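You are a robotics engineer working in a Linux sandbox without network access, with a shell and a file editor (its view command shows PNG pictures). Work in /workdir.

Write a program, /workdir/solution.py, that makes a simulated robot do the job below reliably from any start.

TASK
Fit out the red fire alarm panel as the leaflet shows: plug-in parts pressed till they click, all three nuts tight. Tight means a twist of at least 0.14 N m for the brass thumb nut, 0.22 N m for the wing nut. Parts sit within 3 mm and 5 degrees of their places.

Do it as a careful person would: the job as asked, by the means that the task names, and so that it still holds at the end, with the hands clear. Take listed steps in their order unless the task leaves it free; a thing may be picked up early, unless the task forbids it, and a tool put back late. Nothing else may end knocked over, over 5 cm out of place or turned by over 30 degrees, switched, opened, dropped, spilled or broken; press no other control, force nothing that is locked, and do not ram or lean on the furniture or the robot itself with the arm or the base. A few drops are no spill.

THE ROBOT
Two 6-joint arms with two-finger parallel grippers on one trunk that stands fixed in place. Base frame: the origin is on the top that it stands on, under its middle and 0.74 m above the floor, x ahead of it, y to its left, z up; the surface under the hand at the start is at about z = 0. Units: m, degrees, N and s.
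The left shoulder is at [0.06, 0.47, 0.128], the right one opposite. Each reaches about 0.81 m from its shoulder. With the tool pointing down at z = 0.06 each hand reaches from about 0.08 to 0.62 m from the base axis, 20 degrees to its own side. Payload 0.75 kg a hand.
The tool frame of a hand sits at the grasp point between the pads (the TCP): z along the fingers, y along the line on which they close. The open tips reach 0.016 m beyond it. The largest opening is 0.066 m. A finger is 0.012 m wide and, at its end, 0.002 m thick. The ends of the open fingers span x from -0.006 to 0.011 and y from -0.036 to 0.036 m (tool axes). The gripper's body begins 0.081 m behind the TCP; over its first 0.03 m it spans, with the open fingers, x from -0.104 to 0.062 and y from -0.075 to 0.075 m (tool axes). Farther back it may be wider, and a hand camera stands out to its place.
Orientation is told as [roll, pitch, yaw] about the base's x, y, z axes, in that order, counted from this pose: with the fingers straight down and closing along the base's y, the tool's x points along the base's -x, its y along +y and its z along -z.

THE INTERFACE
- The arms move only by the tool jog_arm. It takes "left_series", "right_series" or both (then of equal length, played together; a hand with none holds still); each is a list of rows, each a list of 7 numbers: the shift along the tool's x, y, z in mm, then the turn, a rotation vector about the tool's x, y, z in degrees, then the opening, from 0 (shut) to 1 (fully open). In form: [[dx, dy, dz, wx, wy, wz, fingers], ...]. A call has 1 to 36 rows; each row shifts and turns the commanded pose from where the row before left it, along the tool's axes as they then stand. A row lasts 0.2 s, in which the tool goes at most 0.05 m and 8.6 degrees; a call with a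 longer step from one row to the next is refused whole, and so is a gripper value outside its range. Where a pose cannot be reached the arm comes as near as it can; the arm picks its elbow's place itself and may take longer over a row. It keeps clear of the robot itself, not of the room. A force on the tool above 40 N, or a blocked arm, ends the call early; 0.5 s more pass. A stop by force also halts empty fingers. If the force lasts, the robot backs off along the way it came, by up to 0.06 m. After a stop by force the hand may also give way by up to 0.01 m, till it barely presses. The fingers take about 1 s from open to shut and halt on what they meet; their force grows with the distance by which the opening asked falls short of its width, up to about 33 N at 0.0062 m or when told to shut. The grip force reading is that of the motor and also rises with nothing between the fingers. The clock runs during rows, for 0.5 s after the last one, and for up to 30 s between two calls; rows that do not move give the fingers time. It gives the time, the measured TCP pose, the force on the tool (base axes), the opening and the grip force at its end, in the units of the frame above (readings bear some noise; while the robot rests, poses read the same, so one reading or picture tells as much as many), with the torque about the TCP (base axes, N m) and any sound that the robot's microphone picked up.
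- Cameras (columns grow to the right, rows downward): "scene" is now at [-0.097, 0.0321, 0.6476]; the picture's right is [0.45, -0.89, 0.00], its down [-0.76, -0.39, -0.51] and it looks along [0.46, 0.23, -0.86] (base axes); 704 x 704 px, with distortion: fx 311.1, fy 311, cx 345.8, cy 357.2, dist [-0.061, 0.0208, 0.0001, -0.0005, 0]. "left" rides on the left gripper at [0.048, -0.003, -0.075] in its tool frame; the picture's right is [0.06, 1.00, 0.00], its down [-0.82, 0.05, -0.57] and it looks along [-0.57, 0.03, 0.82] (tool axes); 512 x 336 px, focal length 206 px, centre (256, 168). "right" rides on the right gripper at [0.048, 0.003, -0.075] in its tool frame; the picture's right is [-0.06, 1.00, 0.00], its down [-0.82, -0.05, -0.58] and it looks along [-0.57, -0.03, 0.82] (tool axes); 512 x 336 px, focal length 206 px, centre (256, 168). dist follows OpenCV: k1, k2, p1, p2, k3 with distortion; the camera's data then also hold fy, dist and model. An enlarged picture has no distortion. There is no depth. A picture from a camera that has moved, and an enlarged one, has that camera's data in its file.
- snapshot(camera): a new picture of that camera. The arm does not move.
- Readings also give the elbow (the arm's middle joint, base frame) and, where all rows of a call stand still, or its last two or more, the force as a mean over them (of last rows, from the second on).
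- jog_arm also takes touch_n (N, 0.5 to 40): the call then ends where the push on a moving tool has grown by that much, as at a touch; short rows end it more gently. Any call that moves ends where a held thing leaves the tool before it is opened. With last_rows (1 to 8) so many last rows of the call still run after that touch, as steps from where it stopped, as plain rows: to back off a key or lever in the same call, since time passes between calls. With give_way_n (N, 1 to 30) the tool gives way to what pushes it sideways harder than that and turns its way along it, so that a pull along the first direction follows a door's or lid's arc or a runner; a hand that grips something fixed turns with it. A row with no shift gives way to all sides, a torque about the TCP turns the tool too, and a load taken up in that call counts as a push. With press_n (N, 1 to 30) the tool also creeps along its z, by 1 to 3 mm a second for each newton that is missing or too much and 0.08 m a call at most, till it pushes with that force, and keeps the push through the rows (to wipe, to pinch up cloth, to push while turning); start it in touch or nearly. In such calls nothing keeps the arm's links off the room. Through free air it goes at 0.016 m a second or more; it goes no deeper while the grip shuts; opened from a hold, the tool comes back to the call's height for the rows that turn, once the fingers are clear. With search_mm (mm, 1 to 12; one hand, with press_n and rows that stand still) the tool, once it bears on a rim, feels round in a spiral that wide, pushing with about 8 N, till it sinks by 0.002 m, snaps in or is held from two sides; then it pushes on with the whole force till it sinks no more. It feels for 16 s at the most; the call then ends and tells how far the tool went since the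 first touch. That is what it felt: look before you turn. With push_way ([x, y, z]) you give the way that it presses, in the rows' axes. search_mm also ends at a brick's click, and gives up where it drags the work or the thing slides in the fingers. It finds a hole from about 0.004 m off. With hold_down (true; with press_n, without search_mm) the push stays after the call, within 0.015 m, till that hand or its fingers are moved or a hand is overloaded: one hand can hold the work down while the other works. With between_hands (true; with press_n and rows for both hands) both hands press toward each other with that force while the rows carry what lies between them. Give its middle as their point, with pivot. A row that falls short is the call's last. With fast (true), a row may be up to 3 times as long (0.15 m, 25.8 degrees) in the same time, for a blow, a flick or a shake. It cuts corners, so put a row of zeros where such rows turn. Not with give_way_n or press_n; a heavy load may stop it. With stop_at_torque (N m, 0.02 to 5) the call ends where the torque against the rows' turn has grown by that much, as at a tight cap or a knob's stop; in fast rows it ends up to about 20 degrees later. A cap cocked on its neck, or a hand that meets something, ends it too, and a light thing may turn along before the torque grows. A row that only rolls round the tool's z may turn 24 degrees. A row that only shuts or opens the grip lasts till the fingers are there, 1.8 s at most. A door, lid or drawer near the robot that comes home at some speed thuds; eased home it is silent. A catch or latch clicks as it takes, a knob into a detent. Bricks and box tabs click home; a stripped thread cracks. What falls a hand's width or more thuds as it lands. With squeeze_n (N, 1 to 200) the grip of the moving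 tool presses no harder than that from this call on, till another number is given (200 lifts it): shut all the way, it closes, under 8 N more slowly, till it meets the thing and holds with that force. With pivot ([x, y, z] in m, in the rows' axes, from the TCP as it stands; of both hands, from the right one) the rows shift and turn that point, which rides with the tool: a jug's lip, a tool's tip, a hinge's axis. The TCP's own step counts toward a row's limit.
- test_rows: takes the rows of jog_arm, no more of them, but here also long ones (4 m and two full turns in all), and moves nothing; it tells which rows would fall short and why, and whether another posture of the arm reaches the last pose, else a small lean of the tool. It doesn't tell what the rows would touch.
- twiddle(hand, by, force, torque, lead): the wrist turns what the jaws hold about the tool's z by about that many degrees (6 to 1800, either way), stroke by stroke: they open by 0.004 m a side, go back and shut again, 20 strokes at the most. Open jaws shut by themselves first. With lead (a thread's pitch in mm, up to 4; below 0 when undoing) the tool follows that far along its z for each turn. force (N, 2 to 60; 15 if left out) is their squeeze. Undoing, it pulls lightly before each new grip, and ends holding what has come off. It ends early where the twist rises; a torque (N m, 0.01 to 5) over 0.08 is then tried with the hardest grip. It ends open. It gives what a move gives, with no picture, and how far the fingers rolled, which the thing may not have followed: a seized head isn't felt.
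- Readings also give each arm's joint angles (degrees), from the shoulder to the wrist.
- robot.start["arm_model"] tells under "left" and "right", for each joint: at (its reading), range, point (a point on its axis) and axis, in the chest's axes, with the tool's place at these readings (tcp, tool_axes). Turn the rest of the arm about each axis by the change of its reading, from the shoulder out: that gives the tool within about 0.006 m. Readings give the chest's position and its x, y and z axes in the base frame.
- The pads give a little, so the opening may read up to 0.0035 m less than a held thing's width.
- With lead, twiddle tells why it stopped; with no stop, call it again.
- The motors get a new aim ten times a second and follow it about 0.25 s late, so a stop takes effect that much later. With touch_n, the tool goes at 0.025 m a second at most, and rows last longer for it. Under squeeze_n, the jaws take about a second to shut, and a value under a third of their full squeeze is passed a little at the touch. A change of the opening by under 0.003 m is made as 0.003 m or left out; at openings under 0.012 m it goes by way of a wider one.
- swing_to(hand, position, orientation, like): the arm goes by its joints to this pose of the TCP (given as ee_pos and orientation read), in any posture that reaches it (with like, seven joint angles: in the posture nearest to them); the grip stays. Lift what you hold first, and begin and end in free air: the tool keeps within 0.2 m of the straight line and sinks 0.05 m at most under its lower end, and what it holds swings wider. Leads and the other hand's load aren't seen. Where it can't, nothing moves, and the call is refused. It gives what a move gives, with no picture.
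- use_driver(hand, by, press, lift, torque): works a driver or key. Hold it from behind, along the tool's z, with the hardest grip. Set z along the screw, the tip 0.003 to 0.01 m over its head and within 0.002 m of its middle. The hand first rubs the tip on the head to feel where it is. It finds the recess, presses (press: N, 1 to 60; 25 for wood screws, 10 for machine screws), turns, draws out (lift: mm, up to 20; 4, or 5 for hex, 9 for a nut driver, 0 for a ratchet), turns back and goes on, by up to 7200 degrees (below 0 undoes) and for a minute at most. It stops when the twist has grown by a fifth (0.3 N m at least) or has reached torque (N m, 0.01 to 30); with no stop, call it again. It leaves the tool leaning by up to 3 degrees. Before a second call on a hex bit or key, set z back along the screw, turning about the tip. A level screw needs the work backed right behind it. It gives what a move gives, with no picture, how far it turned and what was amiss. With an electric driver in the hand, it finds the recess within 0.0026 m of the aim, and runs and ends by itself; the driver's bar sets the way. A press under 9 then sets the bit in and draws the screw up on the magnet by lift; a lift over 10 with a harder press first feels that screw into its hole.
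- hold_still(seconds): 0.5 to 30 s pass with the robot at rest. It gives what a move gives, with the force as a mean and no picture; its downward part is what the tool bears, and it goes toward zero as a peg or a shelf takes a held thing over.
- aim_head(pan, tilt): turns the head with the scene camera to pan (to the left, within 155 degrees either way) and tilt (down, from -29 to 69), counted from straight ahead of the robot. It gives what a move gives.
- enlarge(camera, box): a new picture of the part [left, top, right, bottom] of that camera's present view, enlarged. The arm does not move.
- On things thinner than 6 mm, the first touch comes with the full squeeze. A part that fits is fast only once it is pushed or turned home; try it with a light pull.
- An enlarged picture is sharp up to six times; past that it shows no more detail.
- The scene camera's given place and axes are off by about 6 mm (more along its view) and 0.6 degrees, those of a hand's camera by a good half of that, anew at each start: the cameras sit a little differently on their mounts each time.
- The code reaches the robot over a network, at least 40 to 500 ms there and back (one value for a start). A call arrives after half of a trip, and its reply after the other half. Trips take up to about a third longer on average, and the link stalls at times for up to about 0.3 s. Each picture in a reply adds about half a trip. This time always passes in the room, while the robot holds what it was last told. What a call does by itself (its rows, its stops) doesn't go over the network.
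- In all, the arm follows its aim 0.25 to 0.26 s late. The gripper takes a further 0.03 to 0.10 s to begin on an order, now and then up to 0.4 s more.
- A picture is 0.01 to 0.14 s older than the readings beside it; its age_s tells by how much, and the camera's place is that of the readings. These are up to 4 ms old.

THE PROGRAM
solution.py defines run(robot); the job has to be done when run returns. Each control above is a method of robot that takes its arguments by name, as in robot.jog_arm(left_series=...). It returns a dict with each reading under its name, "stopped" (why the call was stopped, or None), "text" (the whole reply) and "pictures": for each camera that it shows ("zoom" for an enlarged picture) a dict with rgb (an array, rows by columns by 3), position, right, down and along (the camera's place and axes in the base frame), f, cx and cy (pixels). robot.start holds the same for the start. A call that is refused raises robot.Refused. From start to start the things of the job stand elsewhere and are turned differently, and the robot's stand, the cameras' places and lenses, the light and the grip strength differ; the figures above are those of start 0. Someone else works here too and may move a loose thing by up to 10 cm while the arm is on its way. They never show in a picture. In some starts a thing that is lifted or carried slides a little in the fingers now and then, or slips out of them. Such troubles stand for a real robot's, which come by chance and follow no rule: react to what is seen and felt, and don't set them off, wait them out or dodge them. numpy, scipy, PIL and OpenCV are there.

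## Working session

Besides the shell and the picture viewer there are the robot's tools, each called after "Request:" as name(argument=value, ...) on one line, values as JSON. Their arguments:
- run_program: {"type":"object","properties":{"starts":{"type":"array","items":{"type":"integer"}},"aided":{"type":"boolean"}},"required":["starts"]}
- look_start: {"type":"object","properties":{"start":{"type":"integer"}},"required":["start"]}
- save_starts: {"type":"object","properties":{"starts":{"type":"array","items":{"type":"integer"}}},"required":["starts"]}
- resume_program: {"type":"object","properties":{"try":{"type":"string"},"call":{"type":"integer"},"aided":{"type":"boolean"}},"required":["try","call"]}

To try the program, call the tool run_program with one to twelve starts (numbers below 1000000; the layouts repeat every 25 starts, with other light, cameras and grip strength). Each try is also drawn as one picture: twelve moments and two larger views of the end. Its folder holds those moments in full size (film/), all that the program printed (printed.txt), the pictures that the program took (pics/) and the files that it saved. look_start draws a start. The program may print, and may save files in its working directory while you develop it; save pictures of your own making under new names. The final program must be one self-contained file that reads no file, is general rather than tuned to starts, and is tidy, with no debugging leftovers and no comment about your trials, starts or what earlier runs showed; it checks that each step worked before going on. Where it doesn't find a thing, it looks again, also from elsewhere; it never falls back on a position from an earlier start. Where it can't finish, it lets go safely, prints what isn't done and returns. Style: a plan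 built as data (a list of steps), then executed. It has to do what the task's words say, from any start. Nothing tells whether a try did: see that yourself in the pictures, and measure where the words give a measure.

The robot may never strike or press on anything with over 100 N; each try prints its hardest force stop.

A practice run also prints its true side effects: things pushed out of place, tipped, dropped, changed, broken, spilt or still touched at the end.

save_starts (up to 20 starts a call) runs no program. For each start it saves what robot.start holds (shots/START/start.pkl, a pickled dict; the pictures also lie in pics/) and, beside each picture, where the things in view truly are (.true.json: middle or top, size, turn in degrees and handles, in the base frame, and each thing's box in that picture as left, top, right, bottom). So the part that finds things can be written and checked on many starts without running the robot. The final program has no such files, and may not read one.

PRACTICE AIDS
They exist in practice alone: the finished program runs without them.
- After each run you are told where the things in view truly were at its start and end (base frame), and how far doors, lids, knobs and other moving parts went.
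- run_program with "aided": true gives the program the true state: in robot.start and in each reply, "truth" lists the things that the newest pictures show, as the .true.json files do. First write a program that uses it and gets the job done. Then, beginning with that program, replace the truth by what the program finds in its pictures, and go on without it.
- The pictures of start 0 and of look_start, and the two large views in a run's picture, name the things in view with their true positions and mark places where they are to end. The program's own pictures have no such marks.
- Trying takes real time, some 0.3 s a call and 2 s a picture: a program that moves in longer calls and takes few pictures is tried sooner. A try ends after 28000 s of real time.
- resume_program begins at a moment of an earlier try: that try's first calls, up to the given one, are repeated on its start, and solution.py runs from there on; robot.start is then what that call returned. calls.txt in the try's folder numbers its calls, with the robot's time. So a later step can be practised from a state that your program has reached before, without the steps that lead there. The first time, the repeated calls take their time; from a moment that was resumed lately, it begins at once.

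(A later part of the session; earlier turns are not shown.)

```bash
cd /workdir && cat src/j_planning.py src/h_clearance.py
```

```text
# ---------------------------------------------------------------------------
# Planning: which hand takes a thing how, and where it is set down for a new grasp if one will not do.
# ---------------------------------------------------------------------------

ROOM_BLOCKS = blocks(np.eye(4), spans([(-500, 1000, -1500, 1500, -100, 0), (735, 1000, -1500, 1500, 0, 1000),
                                       span(-30, 0, 140, 100, 60, 700)]))
EASY_LOW, EASY_HIGH = np.array([[-170, -100, 29, -125, 15, -168], [170, 68.5, 148, 125, 120, 168]]) * DEG
EASE = np.array([10, 6, 30, 70, 20, 25]) * DEG
UNEASE = np.array([1, 1, 3, 2, 1, 1])
MOST_TILT = 50 * DEG
HOVER = 0.04
SPARE_OPENING = 7
COST_OF_SETTING_DOWN = 3.0


def obstacles(things):
    return np.vstack([ROOM_BLOCKS, ROBOT_BLOCKS, *(thing.blocks for thing in placed(things))])


def opening_for(width):
    """How far the fingers open, in millimetres, to take or leave something so wide."""
    return min(max(width + SPARE_OPENING, 13), FULL_OPENING / MM)


def tilts(tools):
    return np.arccos(np.clip(-tools[..., 2, 2], -1, 1))


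def squared(T):
    """The turn that keeps a thing's lowest face down, and level."""
    axis = np.abs(T[2, :3]).argmax()
    up, across = np.sign(T[2, axis]) * np.eye(3)[axis], np.eye(3)[axis - 2]
    return pose(axes=np.array([across, np.cross(up, across), up]))


def posture_cost(q):
    room = np.nan_to_num(np.minimum(q - EASY_LOW, EASY_HIGH - q), nan=-1)
    return np.where((room > 0).all(-1), np.maximum(1 - room / EASE, 0) ** 2 @ UNEASE, np.inf)


def reach_cost(arm, tools):
    """How ill these poses, and those above them, suit an arm."""
    return sum(posture_cost(joint_angles(arm.shoulder, shift(z=z) @ tools)) for z in (0, HOVER)) + (tilts(tools) / MOST_TILT) ** 2


def crowding_cost(tools, widths, fixed, least=0.5 * MM, rises=(0, 0.015, HOVER)):
    """How near the hand comes to other things on its way down to these poses; what lies beneath it counts less."""
    beneath = (fixed[:, 3:5].min(1) > 0.045) & (fixed[:, 2] + fixed[:, 5] < 0.02)
    gap, lowest = np.zeros((2, len(tools)))
    for width in np.unique(widths):
        boxes, these = hand_boxes(width, opening_for(width)), widths == width
        gap[these] = np.min([clearance(blocks(shift(z=z) @ tools[these], boxes), fixed[~beneath]) for z in rises], 0)
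        lowest[these] = clearance(blocks(tools[these], boxes), fixed[beneath])
    free, gap = (gap > least) & (lowest > least - 0.5 * MM), np.minimum(gap, lowest + 3 * MM)
    return np.where(free, 2.5 * np.maximum(1 - gap / (5 * MM), 0) ** 2 + 0.5 * (1 - gap / FAR_ENOUGH), np.inf)


@functools.lru_cache(maxsize=None)
def grasps_of(kind):
    """The tool's poses in a thing's own frame, the widths gripped there, and the cost of each grasp."""
    rows = []
    for axis, width, spots in kind.grips:
        for spot, angle, flip, depth in itertools.product(spots, range(0, 360, 15), (1, -1)[:2 if kind.turns == 1 or axis == 2 else 1],
                                                          (4, 2.5) if kind is WING_NUT else (2.5, 1, -0.5)):
            y = flip * np.eye(3)[axis]
            z = rotation(y * angle * DEG) @ np.eye(3)[axis - 1]
            tool = pose(np.multiply(spot, MM), np.c_[np.cross(y, z), y, z])
            tool = tool @ shift(-PAD_MIDDLE, 0, depth * MM - TIP)
            rows.append((tool, width, 0.15 * (4 - depth) + 1.5 * norm(spot[:2]) * MM / kind.size.max()))
    tools, widths, costs = map(np.array, zip(*rows))
    own = blocks(np.eye(4), kind.hull)
    free = np.array([clearance(blocks(tool[None], hand_boxes(w + 1, opening_for(w))), own)[0] > 0 for tool, w in zip(tools, widths)])
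    return tools[free], widths[free], costs[free]


def clear_spots(things, kind):
    """Spots where a thing can be set down, within reach of both hands and of each."""
    grid = np.array(list(itertools.product(np.arange(0.08, 0.5, 0.02), np.arange(-0.4, 0.41, 0.02), [0])))
    radius, fixed = norm(kind.size[:2]) / 2 + 4 * MM, obstacles(things)
    grid[:, 2] = [ground_at(things, point) for point in grid]
    probes = np.array([pose(point) for point in grid])
    rim = np.array(circle(0, 0, 2 * radius, 0, 8))
    level = [point[2] < 8 * MM and all(abs(ground_at(things, point + p) - point[2]) < MM for p in rim) for point in grid]
    cost = np.where(level, 0.0, np.inf)
    for weight, spare, low in ((np.inf, 0, 2), (2, 15, 8), (1, 35, 15), (0.5, 80, 45)):
        side = 2 * (radius / MM + spare)
        cost += np.where(clearance(blocks(probes, spans([span(0, 0, side, side, low, 150)])), fixed) > 0, 0, weight)
    spots = []
    for wish in ((0.17, 0), (0.2, 0), (0.22, 0.15), (0.22, -0.15)):
        best = np.argmin(cost + np.linalg.norm((grid[:, :2] - wish) * (5, 20), axis=1))
        spots += [grid[best]] * bool(np.isfinite(cost[best]))
        cost[np.linalg.norm(grid - grid[best], axis=1) < 0.05] = np.inf
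    return spots


class Route:
    """The cheapest chain of grasps that takes a thing from where it is to its seat."""

    def __init__(self, arms, things, thing, seat, tilt_cost, shunned=()):
        self.arms, self.thing, self.kind, self.shunned = arms, thing, thing.kind, shunned
        self.others = [t for t in things if t is not thing]
        self.fixed = obstacles(self.others)
        self.tools, self.widths, self.own_cost = grasps_of(self.kind)
        if thing.holder:
            self.tools = np.vstack([inverse(thing.grasp)[None], self.tools])
            self.widths, self.own_cost = np.r_[thing.width, self.widths], np.r_[0, self.own_cost]
        self.held = np.arange(len(self.tools)) < bool(thing.holder)
        self.least_gaps = np.where(self.held, -1.5 * MM, 0.5 * MM)
        self.seat, self.stations, self.station_costs = seat, [], np.zeros((0, len(arms), len(self.tools)))
        tilt = tilts(self.tools)
        self.seat_costs = self.site_costs(seat)[0] + tilt_cost * (tilt / (45 * DEG)) ** 2
        if thing.holder:
            self.first_costs = np.full_like(self.seat_costs, np.inf)
            self.first_costs[arms.index(thing.holder), 0] = 0
        else:
            lying = shift(z=max(0, ground_at(self.others, thing.middle) - apply(thing.T, self.kind.corners)[:, 2].min())) @ thing.T
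            self.first_costs, variants = self.site_costs(lying, as_found=True)
        self.solve()
        if self.cost > COST_OF_SETTING_DOWN + 1 + self.first_costs.min():
            self.add_stations()
        self.arm, self.width = arms[self.first[0]], self.widths[self.first[1]]
        if not thing.holder:
            self.grasp = inverse(self.kind.likenesses[variants[self.first]] @ self.tools[self.first[1]])

    def site_costs(self, T, as_found=False):
        """The cost of each grasp for each arm at a pose of the thing, and which of its likenesses that is for."""
        tools = (T @ self.kind.likenesses)[:, None] @ self.tools
        costs = np.full((len(self.arms), *tools.shape[:2]), np.inf)
        upright = tilts(tools) < (MOST_TILT if T[2, 3] < 0.07 else 80 * DEG) + 8 * DEG * self.held
        for cost, arm in zip(costs, self.arms):
            cost[upright] = reach_cost(arm, tools[upright])
            if as_found:
                cost[upright] += 0.15 * np.nan_to_num(np.abs(joint_angles(arm.shoulder, tools[upright]) - arm.joints)).max(1)
            for shunned_arm, tool in self.shunned:
                cost += 2.0 * (shunned_arm is arm) * (np.abs(tools - tool)[..., :3, :] * (1, 1, 1, 10) < 0.35).all((-1, -2))
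        usable = np.isfinite(costs).any(0)
        grasp = np.nonzero(usable)[1]
        costs[:, usable] += crowding_cost(tools[usable], self.widths[grasp], self.fixed, self.least_gaps[grasp])
        return costs.min(1) + self.own_cost, costs.argmin(1)

    def add_stations(self):
        """Adds places to set the thing down; those that the route uses are then weighed with the things round them."""
        kind, tables, spots = self.kind, [], clear_spots(self.others, self.kind)
        now = squared(self.thing.T)
        for rest in [UPRIGHT] + [now] * int(now[2, 2] < 0.5) + [ON_FRONT] * int(now[2, 2] < -0.5):
            lying = kind.resting(rest, 0, 0, 0)
            tools = (lying @ kind.likenesses)[:, None] @ self.tools
            variant, grasp = np.nonzero(tilts(tools) < MOST_TILT + 8 * DEG * self.held)
            low = crowding_cost(tools[variant, grasp], self.widths[grasp], ROOM_BLOCKS[:1], self.least_gaps[grasp], (0,))
            variant, grasp, low = (a[np.isfinite(low)] for a in (variant, grasp, low))
            for spot, yaw in itertools.product(spots, range(0, 360 // (kind.turns if rest is UPRIGHT else 1), 30)):
                place = pose(spot) @ turn(z=yaw * DEG)
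                table = np.full(self.seat_costs.shape, np.inf)
                for row, arm in zip(table, self.arms):
                    np.minimum.at(row, grasp, reach_cost(arm, place @ tools[variant, grasp]) + low)
                self.stations.append(place @ lying)
                tables.append(table + self.own_cost)
        self.station_costs, weighed = np.array(tables).reshape(-1, *self.seat_costs.shape), set()
        for _ in range(40):
            unweighed = set(self.solve()) - weighed
            if not unweighed:
                break
            for i in unweighed:
                self.station_costs[i] = self.site_costs(self.stations[i])[0]
            weighed |= unweighed

    def solve(self):
        """Works back from the seat; gives the numbers of the stations on the best route."""
        holding, levels = self.seat_costs, []
        for _ in range(2 if self.stations else 0):
            onward = (self.station_costs + holding).reshape(len(self.stations), -1)
            via = self.station_costs + (onward.min(1) + COST_OF_SETTING_DOWN)[:, None, None]
            levels.append((np.where(via.min(0) < self.seat_costs, via.argmin(0), -1), onward.argmin(1)))
            holding = np.minimum(self.seat_costs, via.min(0))
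        total = self.first_costs + holding
        self.cost, self.first = total.min(), np.unravel_index(total.argmin(), total.shape)
        state, used, self.states = self.first, [], [self.first]
        for choice, onward in reversed(levels):
            if choice[state] < 0:
                break
            used.append(choice[state])
            state = np.unravel_index(onward[used[-1]], total.shape)
            self.states.append(state)
        self.station = self.stations[used[0]] if used else None
        return used

    def next_pose(self):
        """Where the held thing goes next, turned as suits the hand best."""
        T = self.seat if self.station is None else self.station
        return T @ self.kind.likenesses[self.site_costs(T)[1][self.first]]


class Wrench:
    """The arm that turns a nut on its stud from above, and the first and last angles of its wrist."""

    def __init__(self, arms, others, nut):
        self.nut, self.width = nut, nut.kind.grips[0][1]
        self.grasp = pose((0, 0, 7.5 * MM + TIP), TOOL_DOWN) @ shift(-1.5 * MM if nut.kind is WING_NUT else -0.7 * MM)
        choices, angles = [], np.linspace(EASY_LOW[5], EASY_HIGH[5], 23) * 0.98
        for arm in arms:
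            q = joint_angles(arm.shoulder, nut.T @ self.grasp)
            ease = reach_cost(arm, nut.T @ self.grasp @ turn(z=-q[5])) if np.isfinite(q).all() else np.inf
            if np.isfinite(ease):
                tools = np.array([nut.T @ self.grasp @ turn(z=a - q[5]) for a in angles])
                free = np.isfinite(crowding_cost(tools, np.full(len(tools), self.width), obstacles(others), MM, (0,)))
                runs = [[a for a, _ in run] for clear, run in itertools.groupby(zip(angles, free), lambda p: p[1]) if clear]
                choices += [(ease - 0.2 * len(run), arm, run[0], run[-1]) for run in runs if run[-1] - run[0] > 2.2 * math.pi / nut.kind.turns]
        if not choices:
            raise Trouble(f"the {nut.kind.name} cannot be turned")
        _, self.arm, self.first, self.last = min(choices, key=lambda c: c[0])

    def start(self):
        """The tool's pose at which the next stroke begins."""
        wrist = joint_angles(self.arm.shoulder, self.nut.T @ self.grasp)[5]
        begin = self.first + (wrist - self.first) % (2 * math.pi / self.nut.kind.turns)
        return self.nut.T @ turn(z=wrist - begin) @ self.grasp


def viewpoint(arm, thing, others, near):
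    """A pose of the tool, not far from some joints, from which its camera sees a thing's telling faces aslant."""
    tools = []
    for yaw, pitch, slant, away in itertools.product(range(0, 360, 15), (-45, -25, 0, 25), (18, 38), (0.15, 0.2)):
        R = turn(z=yaw * DEG) @ turn(y=pitch * DEG) @ pose(axes=TOOL_DOWN)
        sight = np.array([-math.sin(slant * DEG), 0, math.cos(slant * DEG)])
        tools.append(pose(thing.middle) @ R @ pose(-arm.mount[:3, 3] - (away + thing.kind.size.max() / 3) * sight))
    tools = np.array(tools)
    eyes, q = (tools @ arm.mount)[:, :3, 3], joint_angles(arm.shoulder, tools)
    sights = unit(thing.middle - eyes)
    telling = np.abs(sights @ thing.T[:3, thing.kind.turns:3] if thing.kind.marked and thing.kind.turns < 3 else sights[:, 2:]).min(1)
    cost = posture_cost(q) + 0.3 * np.nan_to_num(np.abs(q - near)).max(1) + 8 * np.linalg.norm(eyes - thing.middle, axis=1)
    cost += 8 * np.maximum(0.55 - telling, 0) + 3 * np.abs(sights[:, 2] + 0.8)
    roomy = hand_boxes(0, 66) + np.r_[0, 0, 0, [0.01] * 3]
    order = np.argsort(cost)[:min(60, np.isfinite(cost).sum())]
    order = order[clearance(blocks(tools[order], roomy), obstacles([thing, *others])) > 6 * MM][:15]
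    if not len(order):
        raise Trouble(f"the {thing.kind.name} cannot be looked at")
    spots = apply(thing.T, thing.kind.middle + 0.35 * thing.kind.size * list(itertools.product((-1, 0, 1), repeat=3)))
    for i in order:
        view = View(arm.lens, tools[i] @ arm.mount)
        cost[i] += 6 * np.mean(view.cast(view.pixels(spots), bodies_near(others, thing.middle))[0] < view.depth(spots))
    return tools[order[cost[order].argmin()]]


def carried_blocks(arm, jaws, load):
    """The room that a hand needs, with what it holds, while its fingers go to an opening."""
    own = blocks(np.eye(4), hand_boxes(*sorted(round(width / MM) for width in (jaws, arm.opening))))
    return own if load is None else np.vstack([own, blocks(load.grasp, load.kind.hull)])


def moved(own, T):
    return np.c_[apply(T, own[:, :3]), own[:, 3:6], (T[:3, :3] @ own[:, 6:].reshape(-1, 3, 3)).reshape(-1, 9)]


def headroom(arm, T, own, fixed):
    """The least rise over a pose at which the hand has room all round."""
    rises = np.arange(0, 0.125, 0.008)
    tools = np.array([shift(z=z) @ T for z in rises])
    within_reach = np.logical_and.accumulate(np.isfinite(posture_cost(joint_angles(arm.shoulder, tools))) | (rises == 0))
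    gap = clearance(np.array([moved(own, tool) for tool in tools[within_reach]]), fixed)
    return rises[np.argmax(np.minimum(gap, 11 * MM) - 0.04 * rises[within_reach])]


def travel_path(arm, goal, own, fixed):
    """Joints that take the hand clear of everything to the goal."""
    roomy = own + np.r_[0, 0, 0, [4 * MM] * 3, [0] * 9]

    def carried(q):
        return moved(roomy, tool_pose(arm.shoulder, q))

    def ways_out(q):
        T, lowest = tool_pose(arm.shoulder, q), corners_of(carried(q))[..., 2].min()
        inward = unit((arm.shoulder[:3, 3] - T[:3, 3]) * (1, 1, 0))
        poses = [pose(back * inward + max(height - lowest, 0.01) * UP) @ T for height in (0.06, 0.1, 0.16) for back in (0, 0.03, 0.08)]
        above = [p for p in joint_angles(arm.shoulder, np.array(poses)) if np.isfinite(posture_cost(p))]
        above.append(q + np.array([0, -1, 0, 0, 1, 0]) * max(0.12 - lowest, 0.02) / 0.5)
        return [[q], *([q, p] for p in above), *([q, p, np.r_[p[0], -5 * DEG, 100 * DEG, 0, 85 * DEG, p[5]]] for p in above)]

    @functools.lru_cache(maxsize=None)
    def tightness(a, b):
        a, b = np.array(a), np.array(b)
        samples = [a + t * (b - a) for t in np.linspace(0, 1, 2 + int(np.abs((b - a) * (20, 20, 15, 8, 8, 5)).max()))]
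        gaps_along = clearance(np.array([carried(q) for q in samples]), fixed)
        return max(0.0, min(gaps_along[0], gaps_along[-1]) - gaps_along.min() - MM)

    def length(stops):
        return sum(0.15 + np.abs((b - a) * (1.5, 3, 2, 1, 1, 1)).max() for a, b in itertools.pairwise(stops))

    best, least = None, 8 * MM
    for stops in sorted((out + back[::-1] for out in ways_out(arm.joints) for back in ways_out(goal)), key=length):
        worst = max(tightness(tuple(a), tuple(b)) for a, b in itertools.pairwise(stops))
        if worst < least:
            best, least = stops, worst
        if least == 0:
            break
    if best is None:
        raise Trouble(f"no clear way for the {arm.side} arm")
    return [q for a, b in itertools.pairwise(best) for q in [*arm.sweep(b, a), b]]
# ---------------------------------------------------------------------------
# Clearance. A block is a row of numbers: middle, half size, and a 3 x 3 matrix of axes.
# ---------------------------------------------------------------------------

FAR_ENOUGH = 12 * MM
PAD_MIDDLE, TIP = 4.3 * MM, 16 * MM


def blocks(T, boxes):
    """Boxes carried by one or many poses."""
    T = T[..., None, :, :]
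    middles = (T[..., :3, :3] @ boxes[..., :3, None])[..., 0] + T[..., :3, 3]
    return np.concatenate([middles, np.broadcast_to(boxes[..., 3:], middles.shape),
                           np.broadcast_to(T[..., :3, :3].reshape(*T.shape[:-2], 9), (*middles.shape[:-1], 9))], -1)


@functools.lru_cache(maxsize=None)
def hand_boxes(narrow, wide):
    """The room that the hand needs while its fingers move between two openings, given in millimetres."""
    rows = [(-40, 40, -80, 80, -78, -115), (28, 70, -18, 18, -64, -104), (-120, -36, -28, 28, -100, -169),
            (-45, 45, -50, 50, -112, -245)]
    for side in (-1, 1):
        for near, far in itertools.pairwise((0, 3, 8, 15, 25, 37, 50)):
            rows.append((-0.6 - 0.346 * far, 9.6 + 0.198 * far, side * (narrow / 2 + 0.095 * near),
                         side * (wide / 2 + 1.9 + 0.44 * far), 16 - near, 16 - far))
        rows.append((-26, 33, side * (narrow / 2 + 4), side * (wide / 2 + 32), -34, -81))
    return spans(rows)


def extents(group):
    return (np.abs(group[..., 6:].reshape(*group.shape[:-1], 3, 3)) @ group[..., 3:6, None])[..., 0]


def gaps(a, b):
    """The distance between the blocks of each pair, or somewhat less; below nothing where they overlap."""
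    axes = a[:, 6:].reshape(-1, 3, 3).transpose(0, 2, 1)
    R, t = axes @ b[:, 6:].reshape(-1, 3, 3), axes @ (b[:, :3] - a[:, :3])[..., None]
    size, ha, hb = np.abs(R), a[:, 3:6, None], b[:, None, 3:6]
    i, j = [1, 2, 0], [2, 0, 1]
    of_a = np.abs(t) - ha - (size * hb).sum(2, keepdims=True)
    of_b = np.abs((t * R).sum(1, keepdims=True)) - hb - (size * ha).sum(1, keepdims=True)
    of_both = (np.abs(t[:, j] * R[:, i] - t[:, i] * R[:, j]) - ha[:, i] * size[:, j] - ha[:, j] * size[:, i]
               - hb[..., i] * size[..., j] - hb[..., j] * size[..., i])
    of_both = np.where(size < 0.999, of_both / np.sqrt(np.maximum(1 - R ** 2, 1e-3)), -1.0)
    return np.maximum.reduce([g.max((1, 2)) for g in (of_a, of_b, of_both)])


def clearance(moving, fixed):
    """For each set of moving blocks, the least distance from the fixed ones, counted up to FAR_ENOUGH."""
    least = np.full(len(moving), FAR_ENOUGH)
    reach, size = extents(moving) + FAR_ENOUGH, extents(fixed)
    low, high = moving[..., :3] - reach, moving[..., :3] + reach
    for block, below, above in zip(fixed, fixed[:, :3] - size, fixed[:, :3] + size):
        if len(moving) and (low.min((0, 1)) < above).all() and (high.max((0, 1)) > below).all():
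            which, piece = np.nonzero(((low < above) & (high > below)).all(2))
            np.minimum.at(least, which, gaps(moving[which, piece], np.broadcast_to(block, (len(which), len(block)))))
    return least


def corners_of(group):
    signs = np.array(list(itertools.product((-1, 1), repeat=3)))
    return group[:, None, :3] + (signs * group[:, None, 3:6]) @ group[:, 6:].reshape(-1, 3, 3).transpose(0, 2, 1)
```

```bash
cd /workdir && cat src/a_geometry.py src/b_solids.py src/c_models.py
```

```text
import collections
import functools
import itertools
import math

import cv2
import numpy as np
from scipy.spatial.transform import Rotation

cv2.setNumThreads(1)

# ---------------------------------------------------------------------------
# Geometry. Poses are 4 x 4 matrices, lengths metres, angles radians.
# ---------------------------------------------------------------------------

MM = 0.001
DEG = math.pi / 180
UP = np.array([0.0, 0.0, 1.0])
TOOL_DOWN = np.diag([-1.0, 1.0, -1.0])


def unit(v):
    v = np.asarray(v, float)
    return v / (np.linalg.norm(v, axis=-1, keepdims=True) + 1e-12)


def norm(v):
    return float(np.linalg.norm(v))


def rotation(vector):
    return cv2.Rodrigues(np.asarray(vector, float))[0]


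def rotation_vector(matrix):
    return Rotation.from_matrix(matrix[:3, :3]).as_rotvec()


def pose(position=(0, 0, 0), axes=None):
    T = np.eye(4)
    T[:3, 3] = position
    if axes is not None:
        T[:3, :3] = axes[:3, :3]
    return T


def shift(x=0.0, y=0.0, z=0.0):
    return pose((x, y, z))


def turn(x=0.0, y=0.0, z=0.0):
    return pose(axes=rotation((x, y, z)))


def inverse(T):
    return pose(-T[:3, :3].T @ T[:3, 3], T[:3, :3].T)


def apply(T, points):
    return np.asarray(points) @ T[:3, :3].T + T[:3, 3]


def nudged(T, step, about=None):
    """T shifted by step[:3] and turned by step[3:] about a point, all in base axes."""
    about = T[:3, 3] if about is None else about
    R = rotation(step[3:])
    return pose(about + R @ (T[:3, 3] - about) + step[:3], R @ T[:3, :3])


def difference(A, B):
    """The step that takes pose B to pose A."""
    return np.r_[A[:3, 3] - B[:3, 3], rotation_vector(A[:3, :3] @ B[:3, :3].T)]


def heading(T):
    return math.atan2(T[1, 0], T[0, 0])


def lean(T):
    """The angle between a pose's z and the vertical."""
    return math.acos(np.clip(T[2, 2], -1, 1))


def levelled(T):
    """A pose turned the least that makes one of its axes upright."""
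    axis = T[:3, np.abs(T[2, :3]).argmax()]
    tip = np.cross(axis * np.sign(axis[2]), UP)
    return nudged(T, np.r_[0, 0, 0, unit(tip) * math.asin(min(norm(tip), 1))])


def lever(arm):
    """Turns a step about one point into the step that it gives to another, so far away."""
    return np.block([[np.eye(3), np.cross(arm, np.eye(3))], [np.zeros((3, 3)), np.eye(3)]])


# ---------------------------------------------------------------------------
# Shapes: every thing is a set of convex solids, written down in millimetres.
# ---------------------------------------------------------------------------

MOST_FACES = 26


class Solid:
    """The convex body between two polygons with matching corners; its colour may be a pair (sides, top)."""

    def __init__(self, first, second, colour, bevel=0.0, rims=(True, True), sides=True):
        a, b = np.array(first, float) * MM, np.array(second, float) * MM
        self.corners = np.vstack([a, b])
        self.bevel = bevel * MM
        a2, b2 = np.roll(a, -1, 0), np.roll(b, -1, 0)
        normals = unit(np.vstack([np.cross(b2 - a, b - a2), np.cross(a, a2).sum(0), np.cross(b, b2).sum(0)]))
        middles = np.vstack([(a + a2 + b + b2) / 4, a.mean(0), b.mean(0)])
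        normals *= np.sign(((middles - self.corners.mean(0)) * normals).sum(1))[:, None]
        self.planes = np.c_[normals, -(normals * middles).sum(1)]
        sides_colour, top_colour = np.broadcast_to(colour, (2, 3))
        self.colours = np.where(normals[:, 2:] > 0.9, top_colour, sides_colour)
        self.edges = []
        for i in range(len(a)):
            if rims[0]:
                self.edges.append((a[i], a2[i], normals[i], normals[-2]))
            if rims[1]:
                self.edges.append((b[i], b2[i], normals[i], normals[-1]))
            if sides is True or (sides and i in sides):
                self.edges.append((a[i], b[i], normals[i], normals[(i - 1) % len(a)]))


def oblong(x, y, length, width, z):
    return [(x + i * length / 2, y + j * width / 2, z) for i, j in ((-1, -1), (1, -1), (1, 1), (-1, 1))]


def circle(x, y, diameter, z, corners=24, start=0.0):
    angles = start + np.arange(corners) * 2 * math.pi / corners
    return [(x + diameter / 2 * math.cos(a), y + diameter / 2 * math.sin(a), z) for a in angles]


def box(x, y, length, width, low, high, colour, bevel=0.0, **edges):
    return [Solid(oblong(x, y, length, width, low), oblong(x, y, length, width, high), colour, bevel, **edges)]


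def rod(x, y, diameter, low, high, colour, tip=None, corners=24, start=0.0, bevel=0.0, **edges):
    return [Solid(circle(x, y, diameter, low, corners, start), circle(x, y, tip or diameter, high, corners, start),
                  colour, bevel, **edges)]


def walls(outline, profile, colour, bevel=0.0, sides=True):
    """A closed wall: outline(inset, z) gives its corners, profile its cross-section as (inset, z)."""
    rings = np.array([outline(inset, z) for inset, z in profile])
    return [Solid(rings[:, i - 1], rings[:, i], colour, bevel, (False, False), sides) for i in range(rings.shape[1])]


def rim_profile(low, high, wall, lead):
    inner = [(wall - lead, high), (wall, high - 1.3 * lead)] if lead else [(wall, high)]
    return [(0, low), (0, high), *inner, (wall, low)]


def collar(x, y, length, width, low, high, wall, colour, lead=0.0, **edges):
    """An oblong wall of the given outer size; lead is the width of the slope that leads into it."""
    return walls(lambda inset, z: oblong(x, y, length - 2 * inset, width - 2 * inset, z),
                 rim_profile(low, high, wall, lead), colour, **edges)


def ring(x, y, diameter, low, high, wall, colour, lead=0.0, corners=20, **edges):
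    return walls(lambda inset, z: circle(x, y, diameter - 2 * inset, z, corners),
                 rim_profile(low, high, wall, lead), colour, **edges)


class Shape:
    """Solids, with points along their edges for matching against pictures."""

    def __init__(self, solids, spacing=2.0):
        self.solids = solids
        self.planes = np.tile([0.0, 0.0, 0.0, -1.0], (len(solids), MOST_FACES, 1))
        self.colours = np.zeros((len(solids), MOST_FACES, 3))
        for i, solid in enumerate(solids):
            self.planes[i, :len(solid.planes)] = solid.planes
            self.colours[i, :len(solid.planes)] = solid.colours
        self.low = np.array([s.corners.min(0) for s in solids])
        self.high = np.array([s.corners.max(0) for s in solids])
        picks = np.array(list(itertools.product((0, 1), repeat=3)))
        self.boxes = np.where(picks[None], self.high[:, None], self.low[:, None])
        self.size = self.high.max(0) - self.low.min(0)
        self.middle = (self.high.max(0) + self.low.min(0)) / 2
        rows = []
        for i, solid in enumerate(solids):
            for p, q, a, b in solid.edges:
                length = norm(q - p)
                trim = min(0.25, 1.2 * MM / length)
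                count = max(1, int(length * (1 - 2 * trim) / (spacing * MM) + 0.37))
                for t in trim + (1 - 2 * trim) * (np.arange(count) + 0.5) / count:
                    rows.append([*(p + t * (q - p)), *((q - p) / length), *a, *b, solid.bevel, i])
        rows = np.array(rows).reshape(-1, 14)
        self.points, self.along, self.face_a, self.face_b = (rows[:, i:i + 3] for i in (0, 3, 6, 9))
        self.bevel, self.owner = rows[:, 12], rows[:, 13].astype(int)


# ---------------------------------------------------------------------------
# The things of the job. A part's origin is the middle of its underside as it sits in the panel.
# ---------------------------------------------------------------------------

RED, PINK, BLACK, SLATE = (150, 40, 38), (170, 85, 85), (24, 22, 24), (62, 62, 65)
WHITE, GREY, STEEL, BRASS = (215, 215, 215), (128, 132, 136), (110, 105, 105), (150, 115, 30)
ORANGE, BLUE, YELLOW, GREEN = (205, 100, 30), (50, 100, 190), (200, 160, 30), (45, 115, 65)
UNLINED = dict(rims=(False, False), sides=False)
TOP_RIM = dict(rims=(False, True), sides=False)

STUDS = ((-114, 79), (74, 7))
PINS = ((-114, 3), (74, 71))
TALL_STUD = (-32, -62)

UPRIGHT, ON_FRONT, ON_SIDE, ON_HEAD = np.eye(4), turn(x=90 * DEG), turn(y=90 * DEG), turn(x=180 * DEG)


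def spans(rows):
    """Middles and half sizes of boxes given as (x from, x to, y from, y to, z from, z to) in millimetres."""
    ends = np.array(rows, float).reshape(-1, 3, 2) * MM
    return np.c_[ends.mean(2), np.abs(ends[..., 1] - ends[..., 0]) / 2]


def span(x, y, length, width, low, high):
    return x - length / 2, x + length / 2, y - width / 2, y + width / 2, low, high


class Kind:
    """What all things of one sort share.

    tint: brightness, red less green and green less blue, against the bench's, and how much the first may vary.
    hull: the boxes that it fills. turns: how many times it looks alike in a full turn about its z.
    rests: the ways it may lie, the usual one first. grips: (axis, width, spots) by which it may be held.
    marks: solids that tell the faces of a plain block apart."""

    def __init__(self, name, solids, tint, hull=None, turns=1, rests=(UPRIGHT,), grips=(), marks=(), spacing=1.5):
        self.name, self.tint, self.turns, self.rests, self.grips = name, np.array(tint), turns, rests, grips
        self.shape = Shape(solids, spacing)
        self.marked = Shape([*solids[:1], *marks], spacing) if marks else None
        self.middle, self.size = self.shape.middle, self.shape.size
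        self.hull = np.r_[self.middle, self.size / 2][None] if hull is None else spans(hull)
        self.likenesses = np.array([turn(z=2 * math.pi * i / turns) for i in range(turns)])
        self.corners = np.vstack([solid.corners for solid in solids])

    def resting(self, axes, x, y, ground):
        """The pose with these axes whose middle is over a spot, and whose lowest corner is on the ground."""
        R = axes[:3, :3]
        return pose(np.r_[(x, y) - (R @ self.middle)[:2], ground - (self.corners @ R[2]).min()], R)


def finger_solids(opening, margin=0.0):
    solids = []
    for side in (-1, 1):
        def section(z, back, front, thick):
            inner = opening / 2 + 0.1 + (16 - z) * 0.095
            corners = ((back - margin, -margin), (front + margin, -margin),
                       (front + margin, thick + margin), (back - margin, thick + margin))
            return [(x, side * (inner + y), z) for x, y in corners]
        tip, knee = section(16 + margin, -1, 9.1, 1.7), section(-34, -18.3, 19, 18.85)
        solids.append(Solid(tip, knee, BLACK, rims=(True, False), sides=(0, 2)))
        if margin:
            solids += [Solid(knee, section(-48, -22, 31, 22), BLACK),
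                       Solid(section(-48, -22, 31, 22), section(-62, -24, 31, 22), BLACK)]
    return solids


@functools.lru_cache(maxsize=None)
def finger_screen(opening):
    return Shape(finger_solids(opening, 1.0), 50)


def case_kind():
    solids = collar(0, 0, 300, 220, 1, 29.8, 3, RED, bevel=1.2, sides=(1, 2)) + box(0, 0, 296, 216, 0, 6, PINK, **UNLINED)
    hull = [span(0, 0, 300, 220, 0, 6), span(*TALL_STUD, 6, 6, 6, 84), span(113, -60, 27, 39.5, 6, 42),
            *(span(x, 0, 3, 220, 0, 30) for x in (-148.5, 148.5)), *(span(0, y, 300, 3, 0, 30) for y in (-108.5, 108.5)),
            span(-32, -62, 213, 32, 6, 16), span(118, 52, 46, 88, 6, 16)]
    for x, y in itertools.product((-55, 15), (13, 73)):
        solids += rod(x, y, 8.2, 6, 16.2, (STEEL, WHITE), corners=16, **TOP_RIM)
    for places, top, tip, taper in ((STUDS, 27.1, 3.3, 1), (PINS, 24.3, 2.4, 4)):
        for x, y in places:
            solids += rod(x, y, 11.2, 6, 16.2, ((90, 25, 10), BRASS), corners=6, start=30 * DEG, **TOP_RIM)
            solids += rod(x, y, 4.8, 16.2, top - taper, STEEL, corners=12, **UNLINED)
            solids += rod(x, y, 4.8, top - taper, top, (STEEL, WHITE), tip=tip, corners=8, **TOP_RIM)
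            hull.append(span(x, y, 5, 5, 6, top))
    solids += rod(*TALL_STUD, 5.4, 6, 70, RED, corners=16, **UNLINED)
    solids += rod(*TALL_STUD, 6, 70, 83, STEEL, corners=16, rims=(False, False))
    solids += rod(*TALL_STUD, 6, 83, 84, (STEEL, WHITE), tip=4.2, corners=12, **TOP_RIM)
    for x in (-87, 23):
        solids += collar(x, -62, 102.9, 31.9, 6, 16, 2.8, (BLACK, SLATE))
    solids += collar(118, 52, 46.1, 88.1, 6, 15.9, 3.5, ((140, 65, 62), (170, 170, 170)), lead=1.7, sides=(1, 2))
    solids += box(113, -60, 27.2, 39.5, 6, 36.1, (BLACK, SLATE)) + collar(113, -60, 26.4, 38.8, 36.1, 42.1, 2, (BLACK, SLATE))
    return Kind("case", solids, (-0.35, 0.81, 0.04, 0.3), hull, spacing=2.5)


def board_kind():
    solids = box(0, 0, 210, 99.8, 0, 2, ((40, 100, 55), (70, 125, 85)), sides=False)
    hull = [span(0, 0, 210, 100, 0, 2), span(0, 0, 30, 20, 2, 28), span(60, -32, 27, 27, 2, 7)]
    for x, y in STUDS + PINS:
        solids += rod(x + 20, y - 43, 6.4, 1.9, 2.02, (50, 50, 50), corners=12, **TOP_RIM)
    sockets = [(x, 36, 28.8, 17.8, 10, 2.15, colour, 0.9) for x, colour in zip((-57, -19, 19, 57), (ORANGE, BLUE, YELLOW, WHITE))]
    sockets += [(x, -8, 9.8, 49.8, 12, 2.7, WHITE, 1.45) for x in (-76, -42)]
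    sockets += [(x, 2, 19.65, 24.65, 8, 2.1, ((45, 45, 47), (95, 95, 98)), 1) for x in (42, 74)]
    sockets += [(x, -36, 28.6, 14.6, 9, 2, (BLACK, SLATE), 1) for x in (-12, 24)]
    for x, y, length, width, top, wall, colour, lead in sockets:
        solids += collar(x, y, length, width, 2, top, wall, colour, lead)
        hull.append(span(x, y, length, width, 2, top))
    solids += ring(60, -32, 27, 2, 7.2, 2.2, WHITE, 1)
    for i in range(-3, 4):
        solids += box(i * 28 / 6, 0, 2, 20, 2, 28, ((15, 15, 15), (50, 50, 52)))
    solids += box(0, 0, 29.8, 19.8, 2, 5, (15, 15, 15), **UNLINED)
    return Kind("circuit board", solids, (-0.5, -0.42, 0.27, 0.4), hull, spacing=2.0,
                grips=((0, 30, ((0, 0, 14),)), (1, 20, ((0, 0, 14),))))


def mat_kind():
    solids, hull = box(0, 0, 216, 268, 0, 6, (75, 78, 82), 1), [span(0, 0, 216, 268, 0, 6)]
    pockets = [(x, -99, 28.4, 17, 11) for x in (-78, -26, 26, 78)] + [(x, -41, 28.4, 14, 11) for x in (26, 78)]
    for x, y, length, width, top in pockets + [(x, 75, 8.6, 49.7, 15.7) for x in (-78, -26)]:
        solids += collar(x, y, length, width, 6, top, 1.5, (BLACK, SLATE))
        hull.append(span(x, y, length, width, 6, top))
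    return Kind("mat", solids, (-0.44, -0.03, -0.05, 0.12), hull, spacing=4.0)


def rest_kind():
    sizes = ((0, 0, 220, 80, 0, 4), (-65, 0, 10, 79.6, 4, 14), (65, 0, 10, 79.6, 4, 14))
    return Kind("board rest", [box(*size, SLATE)[0] for size in sizes], (-0.55, -0.03, -0.04, 0.15),
                [span(*size) for size in sizes], 2, spacing=3.0)


def stand_hull(x, y, width):
    """Steps that cover a leaflet stand whose lower edge is at x, y; it leans back towards +y."""
    return [(x - width / 2, x + width / 2, y + 0.54 * z - 9, y + 200, z, z + 15) for z in range(0, 270, 15)]


def leaflet_kind():
    def strip(x, width, **edges):
        return Solid(oblong(x, 1.5, width, 3, 1), oblong(x, 55.5, width, 3, 101), (190, 190, 185), **edges)

    solids = [strip(0, 340, **UNLINED), strip(-190, 40, rims=(True, False), sides=(0,)), strip(190, 40, rims=(True, False), sides=(1,))]
    return Kind("leaflet", solids, (0.25, 0.06, 0.08, 0.2), stand_hull(0, 0, 430), spacing=3.0)


def neighbour_kind():
    """The job next door, known by its green block: with it go a bin, a smoke alarm, a tray and a leaflet stand."""
    solids = box(0, 0, 98, 55, 0, 12, (160, 185, 135)) + box(0, 0, 60, 22, 11, 12.1, WHITE, **TOP_RIM)
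    hull = [span(0, 0, 100, 58, 0, 13), span(12, -107, 66, 96, 0, 33), span(170, -59, 140, 140, 0, 62),
            span(95, -59, 30, 30, 0, 10), span(335, -77, 110, 110, 0, 25), *stand_hull(171, 112, 440)]
    return Kind("neighbour", solids, (0.25, -0.06, 0.24, 0.15), hull, spacing=3.0)


def plug_kind(name, colour, tint):
    marks = []
    for x in (-7.6, 0, 7.6):
        marks += rod(x, 0, 4.4, 20, 21.05, STEEL, corners=12) + box(x, -6.05, 4.4, 1, 11, 15.5, BLACK)
    return Kind(name + " plug", box(0, 0, 24, 13, 0, 21, colour, 1), tint, rests=(ON_FRONT, UPRIGHT, ON_SIDE), marks=marks,
                grips=((0, 24, ((0, 0, 6), (0, 0, 10.5), (0, 0, 14))), (1, 13, ((0, 0, 7), (0, 0, 14))), (2, 21, ((0, 0, 10.5),))))


def thumb_nut_kind():
    solids = rod(0, 0, 19.8, 4, 14.5, BRASS) + rod(0, 0, 10.3, 0, 4, BRASS, corners=16)
    solids += rod(0, 0, 5.5, -0.02, 14.52, (40, 30, 10), corners=12, sides=False)
    return Kind("thumb nut", solids, (-0.2, 0.21, 0.74, 0.6), turns=24, rests=(UPRIGHT, ON_FRONT, ON_HEAD),
                grips=((0, 20, ((0, 0, 9),)), (2, 14.5, ((0, 0, 7.25),))))


def wing_nut_kind():
    solids = rod(0, 0, 15, 0, 8.1, STEEL, corners=20) + rod(0, 0, 6.7, -0.02, 8.12, (40, 40, 40), corners=12, sides=False)
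    wing = ((5, 1), (9.7, 1), (17.85, 8.9), (17.1, 16.3), (15.4, 18.2), (8.9, 17.1), (5, 8.3))
    solids += [Solid(*([(side * x, y, z) for x, z in wing] for y in (-1.6, 1.6)), STEEL, 0.5) for side in (-1, 1)]
    hull = [span(0, 0, 15, 15, 0, 8), span(-12.8, 0, 9.6, 3, 3, 18), span(12.8, 0, 9.6, 3, 3, 18)]
    rests = (ON_FRONT, *(turn(y=a * DEG) @ ON_FRONT for a in (-17, 17)), turn(x=115 * DEG), UPRIGHT)
    return Kind("wing nut", solids, (-0.15, -0.03, -0.01, 0.5), hull, 2, rests, spacing=1.0,
                grips=((0, 35.5, ((0, 0, 12),)), (1, 15, ((0, 0, 5),)), (2, 8, ((0, 0, 4),))))


def display_kind():
    solids = box(0, 0, 48.2, 64, 8, 22, WHITE, 0.6) + box(0, 0, 43.3, 59.2, 21, 22.1, (45, 45, 47), **TOP_RIM)
    solids += box(0, 19.1, 37.1, 14.6, 21, 22.2, (130, 180, 125), **TOP_RIM) + box(0, -32, 40, 0.4, 12, 20, GREEN)
    for y, colour in ((2.4, (200, 55, 50)), (-8.9, YELLOW), (-20.2, (50, 170, 85))):
        solids += rod(-14.1, y, 7.4, 21, 22.2, colour, corners=10, **TOP_RIM)
    solids += box(0, 0, 22, 34, 0, 8, BLACK, **UNLINED)
    return Kind("display", solids, (-0.2, 0, 0.02, 0.7), [span(0, 0, 48, 64, 8, 22), span(0, 0, 22, 34, 0, 8)], spacing=2.0,
                grips=((0, 48, ((0, 0, 14), (0, -18, 14), (0, 18, 14))),))


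def supply_kind():
    solids = box(0, 0, 37.8, 79.8, 0, 46.2, (130, 132, 132), 0.5)
    for i in range(-4, 5):
        solids += box(0, 7.5 * i, 26, 2.8, 45, 46.3, (50, 50, 50), **TOP_RIM)
    return Kind("power supply", solids, (-0.1, -0.03, 0, 0.5), turns=2, rests=(UPRIGHT, ON_SIDE), spacing=2.5,
                grips=((0, 38, ((0, 0, 29), (0, -20, 29), (0, 20, 29))),))


def strap_kind():
    solids = box(0, 0, 140, 32.6, 9, 12, YELLOW, 0.4) + rod(0, 0, 7.4, 11, 12.05, (40, 35, 15), corners=12, **TOP_RIM)
    solids += box(0, -14.8, 140, 3, 0, 9, YELLOW, 0.4) + box(0, 14.8, 140, 3, 0, 9, YELLOW, 0.4)
    return Kind("strap", solids, (-0.04, 0.17, 0.94, 0.3), turns=2, spacing=2.0,
                grips=((1, 33, tuple((x, 0, 6) for x in (-55, -28, 0, 28, 55))),))


CASE, BOARD, MAT, REST, LEAFLET, NEIGHBOUR = case_kind(), board_kind(), mat_kind(), rest_kind(), leaflet_kind(), neighbour_kind()
THUMB_NUT, WING_NUT, DISPLAY, SUPPLY, STRAP = thumb_nut_kind(), wing_nut_kind(), display_kind(), supply_kind(), strap_kind()
ORANGE_PLUG = plug_kind("orange", ORANGE, (-0.12, 0.58, 0.64, 0.3))
BLUE_PLUG = plug_kind("blue", BLUE, (-0.17, -0.38, -0.5, 0.3))
YELLOW_PLUG = plug_kind("yellow", YELLOW, (0.07, 0.18, 0.97, 0.25))
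WHITE_PLUG = plug_kind("white", WHITE, (0.48, 0.03, 0.03, 0.15))
CARD = Kind("card", box(0, 0, 4.2, 44, 0, 40, (35, 70, 135), 0.7) + box(0, 0, 5.8, 18, 20.2, 32, BLACK),
            (-0.6, -0.33, -0.42, 0.5), [span(0, 0, 4.2, 44, 0, 40)], 2, (UPRIGHT, ON_SIDE),
            ((0, 4, ((0, 0, 26), *((0, y, z) for y in (-15, 15) for z in (12, 31)))), (1, 44, ((0, 0, 18), (0, 0, 30)))))
RELAY = Kind("relay", box(0, 0, 15, 20, 0, 24, GREY, 0.8), (0.1, -0.03, -0.04, 0.18), None, 2, (ON_SIDE, ON_FRONT, UPRIGHT),
             ((1, 20, ((0, 0, 6), (0, 0, 12), (0, 0, 16))), (0, 15, ((0, 0, 7), (0, 0, 15))), (2, 24, ((0, 0, 12),))),
             box(0, 0, 9, 12, 23, 24.05, WHITE))
FUSE = Kind("fuse", box(0, 0, 24, 10, 0, 20, (190, 45, 40), 0.8), (-0.27, 0.97, 0.05, 0.35), None, 2, (ON_FRONT, UPRIGHT, ON_SIDE),
            ((0, 24, ((0, 0, 6), (0, 0, 10), (0, 0, 13.5))), (1, 10, ((0, 0, 7), (0, 0, 13.5))), (2, 20, ((0, 0, 10),))),
            box(0, 0, 17, 4, 19, 20.05, WHITE))
BUZZER = Kind("buzzer", rod(0, 0, 22, 0, 16, (BLACK, SLATE), bevel=0.8) + rod(0, 0, 4.3, 15, 16.05, WHITE, corners=16, **TOP_RIM),
              (-0.67, 0, -0.03, 0.2), None, 24, (UPRIGHT, ON_FRONT), ((0, 22, ((0, 0, 10.5),)), (2, 16, ((0, 0, 8),))),
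              rod(0, 0, 4.3, 15, 16.05, WHITE, corners=12))
BATTERY = Kind("battery", box(0, 0, 96, 25, 0, 62, (45, 45, 50), 0.6), (-0.9, -0.03, -0.04, 0.3), None, 2, (UPRIGHT, ON_FRONT),
               ((1, 25, ((0, 0, 42), (-20, 0, 42), (20, 0, 42))),), spacing=3.0)
```

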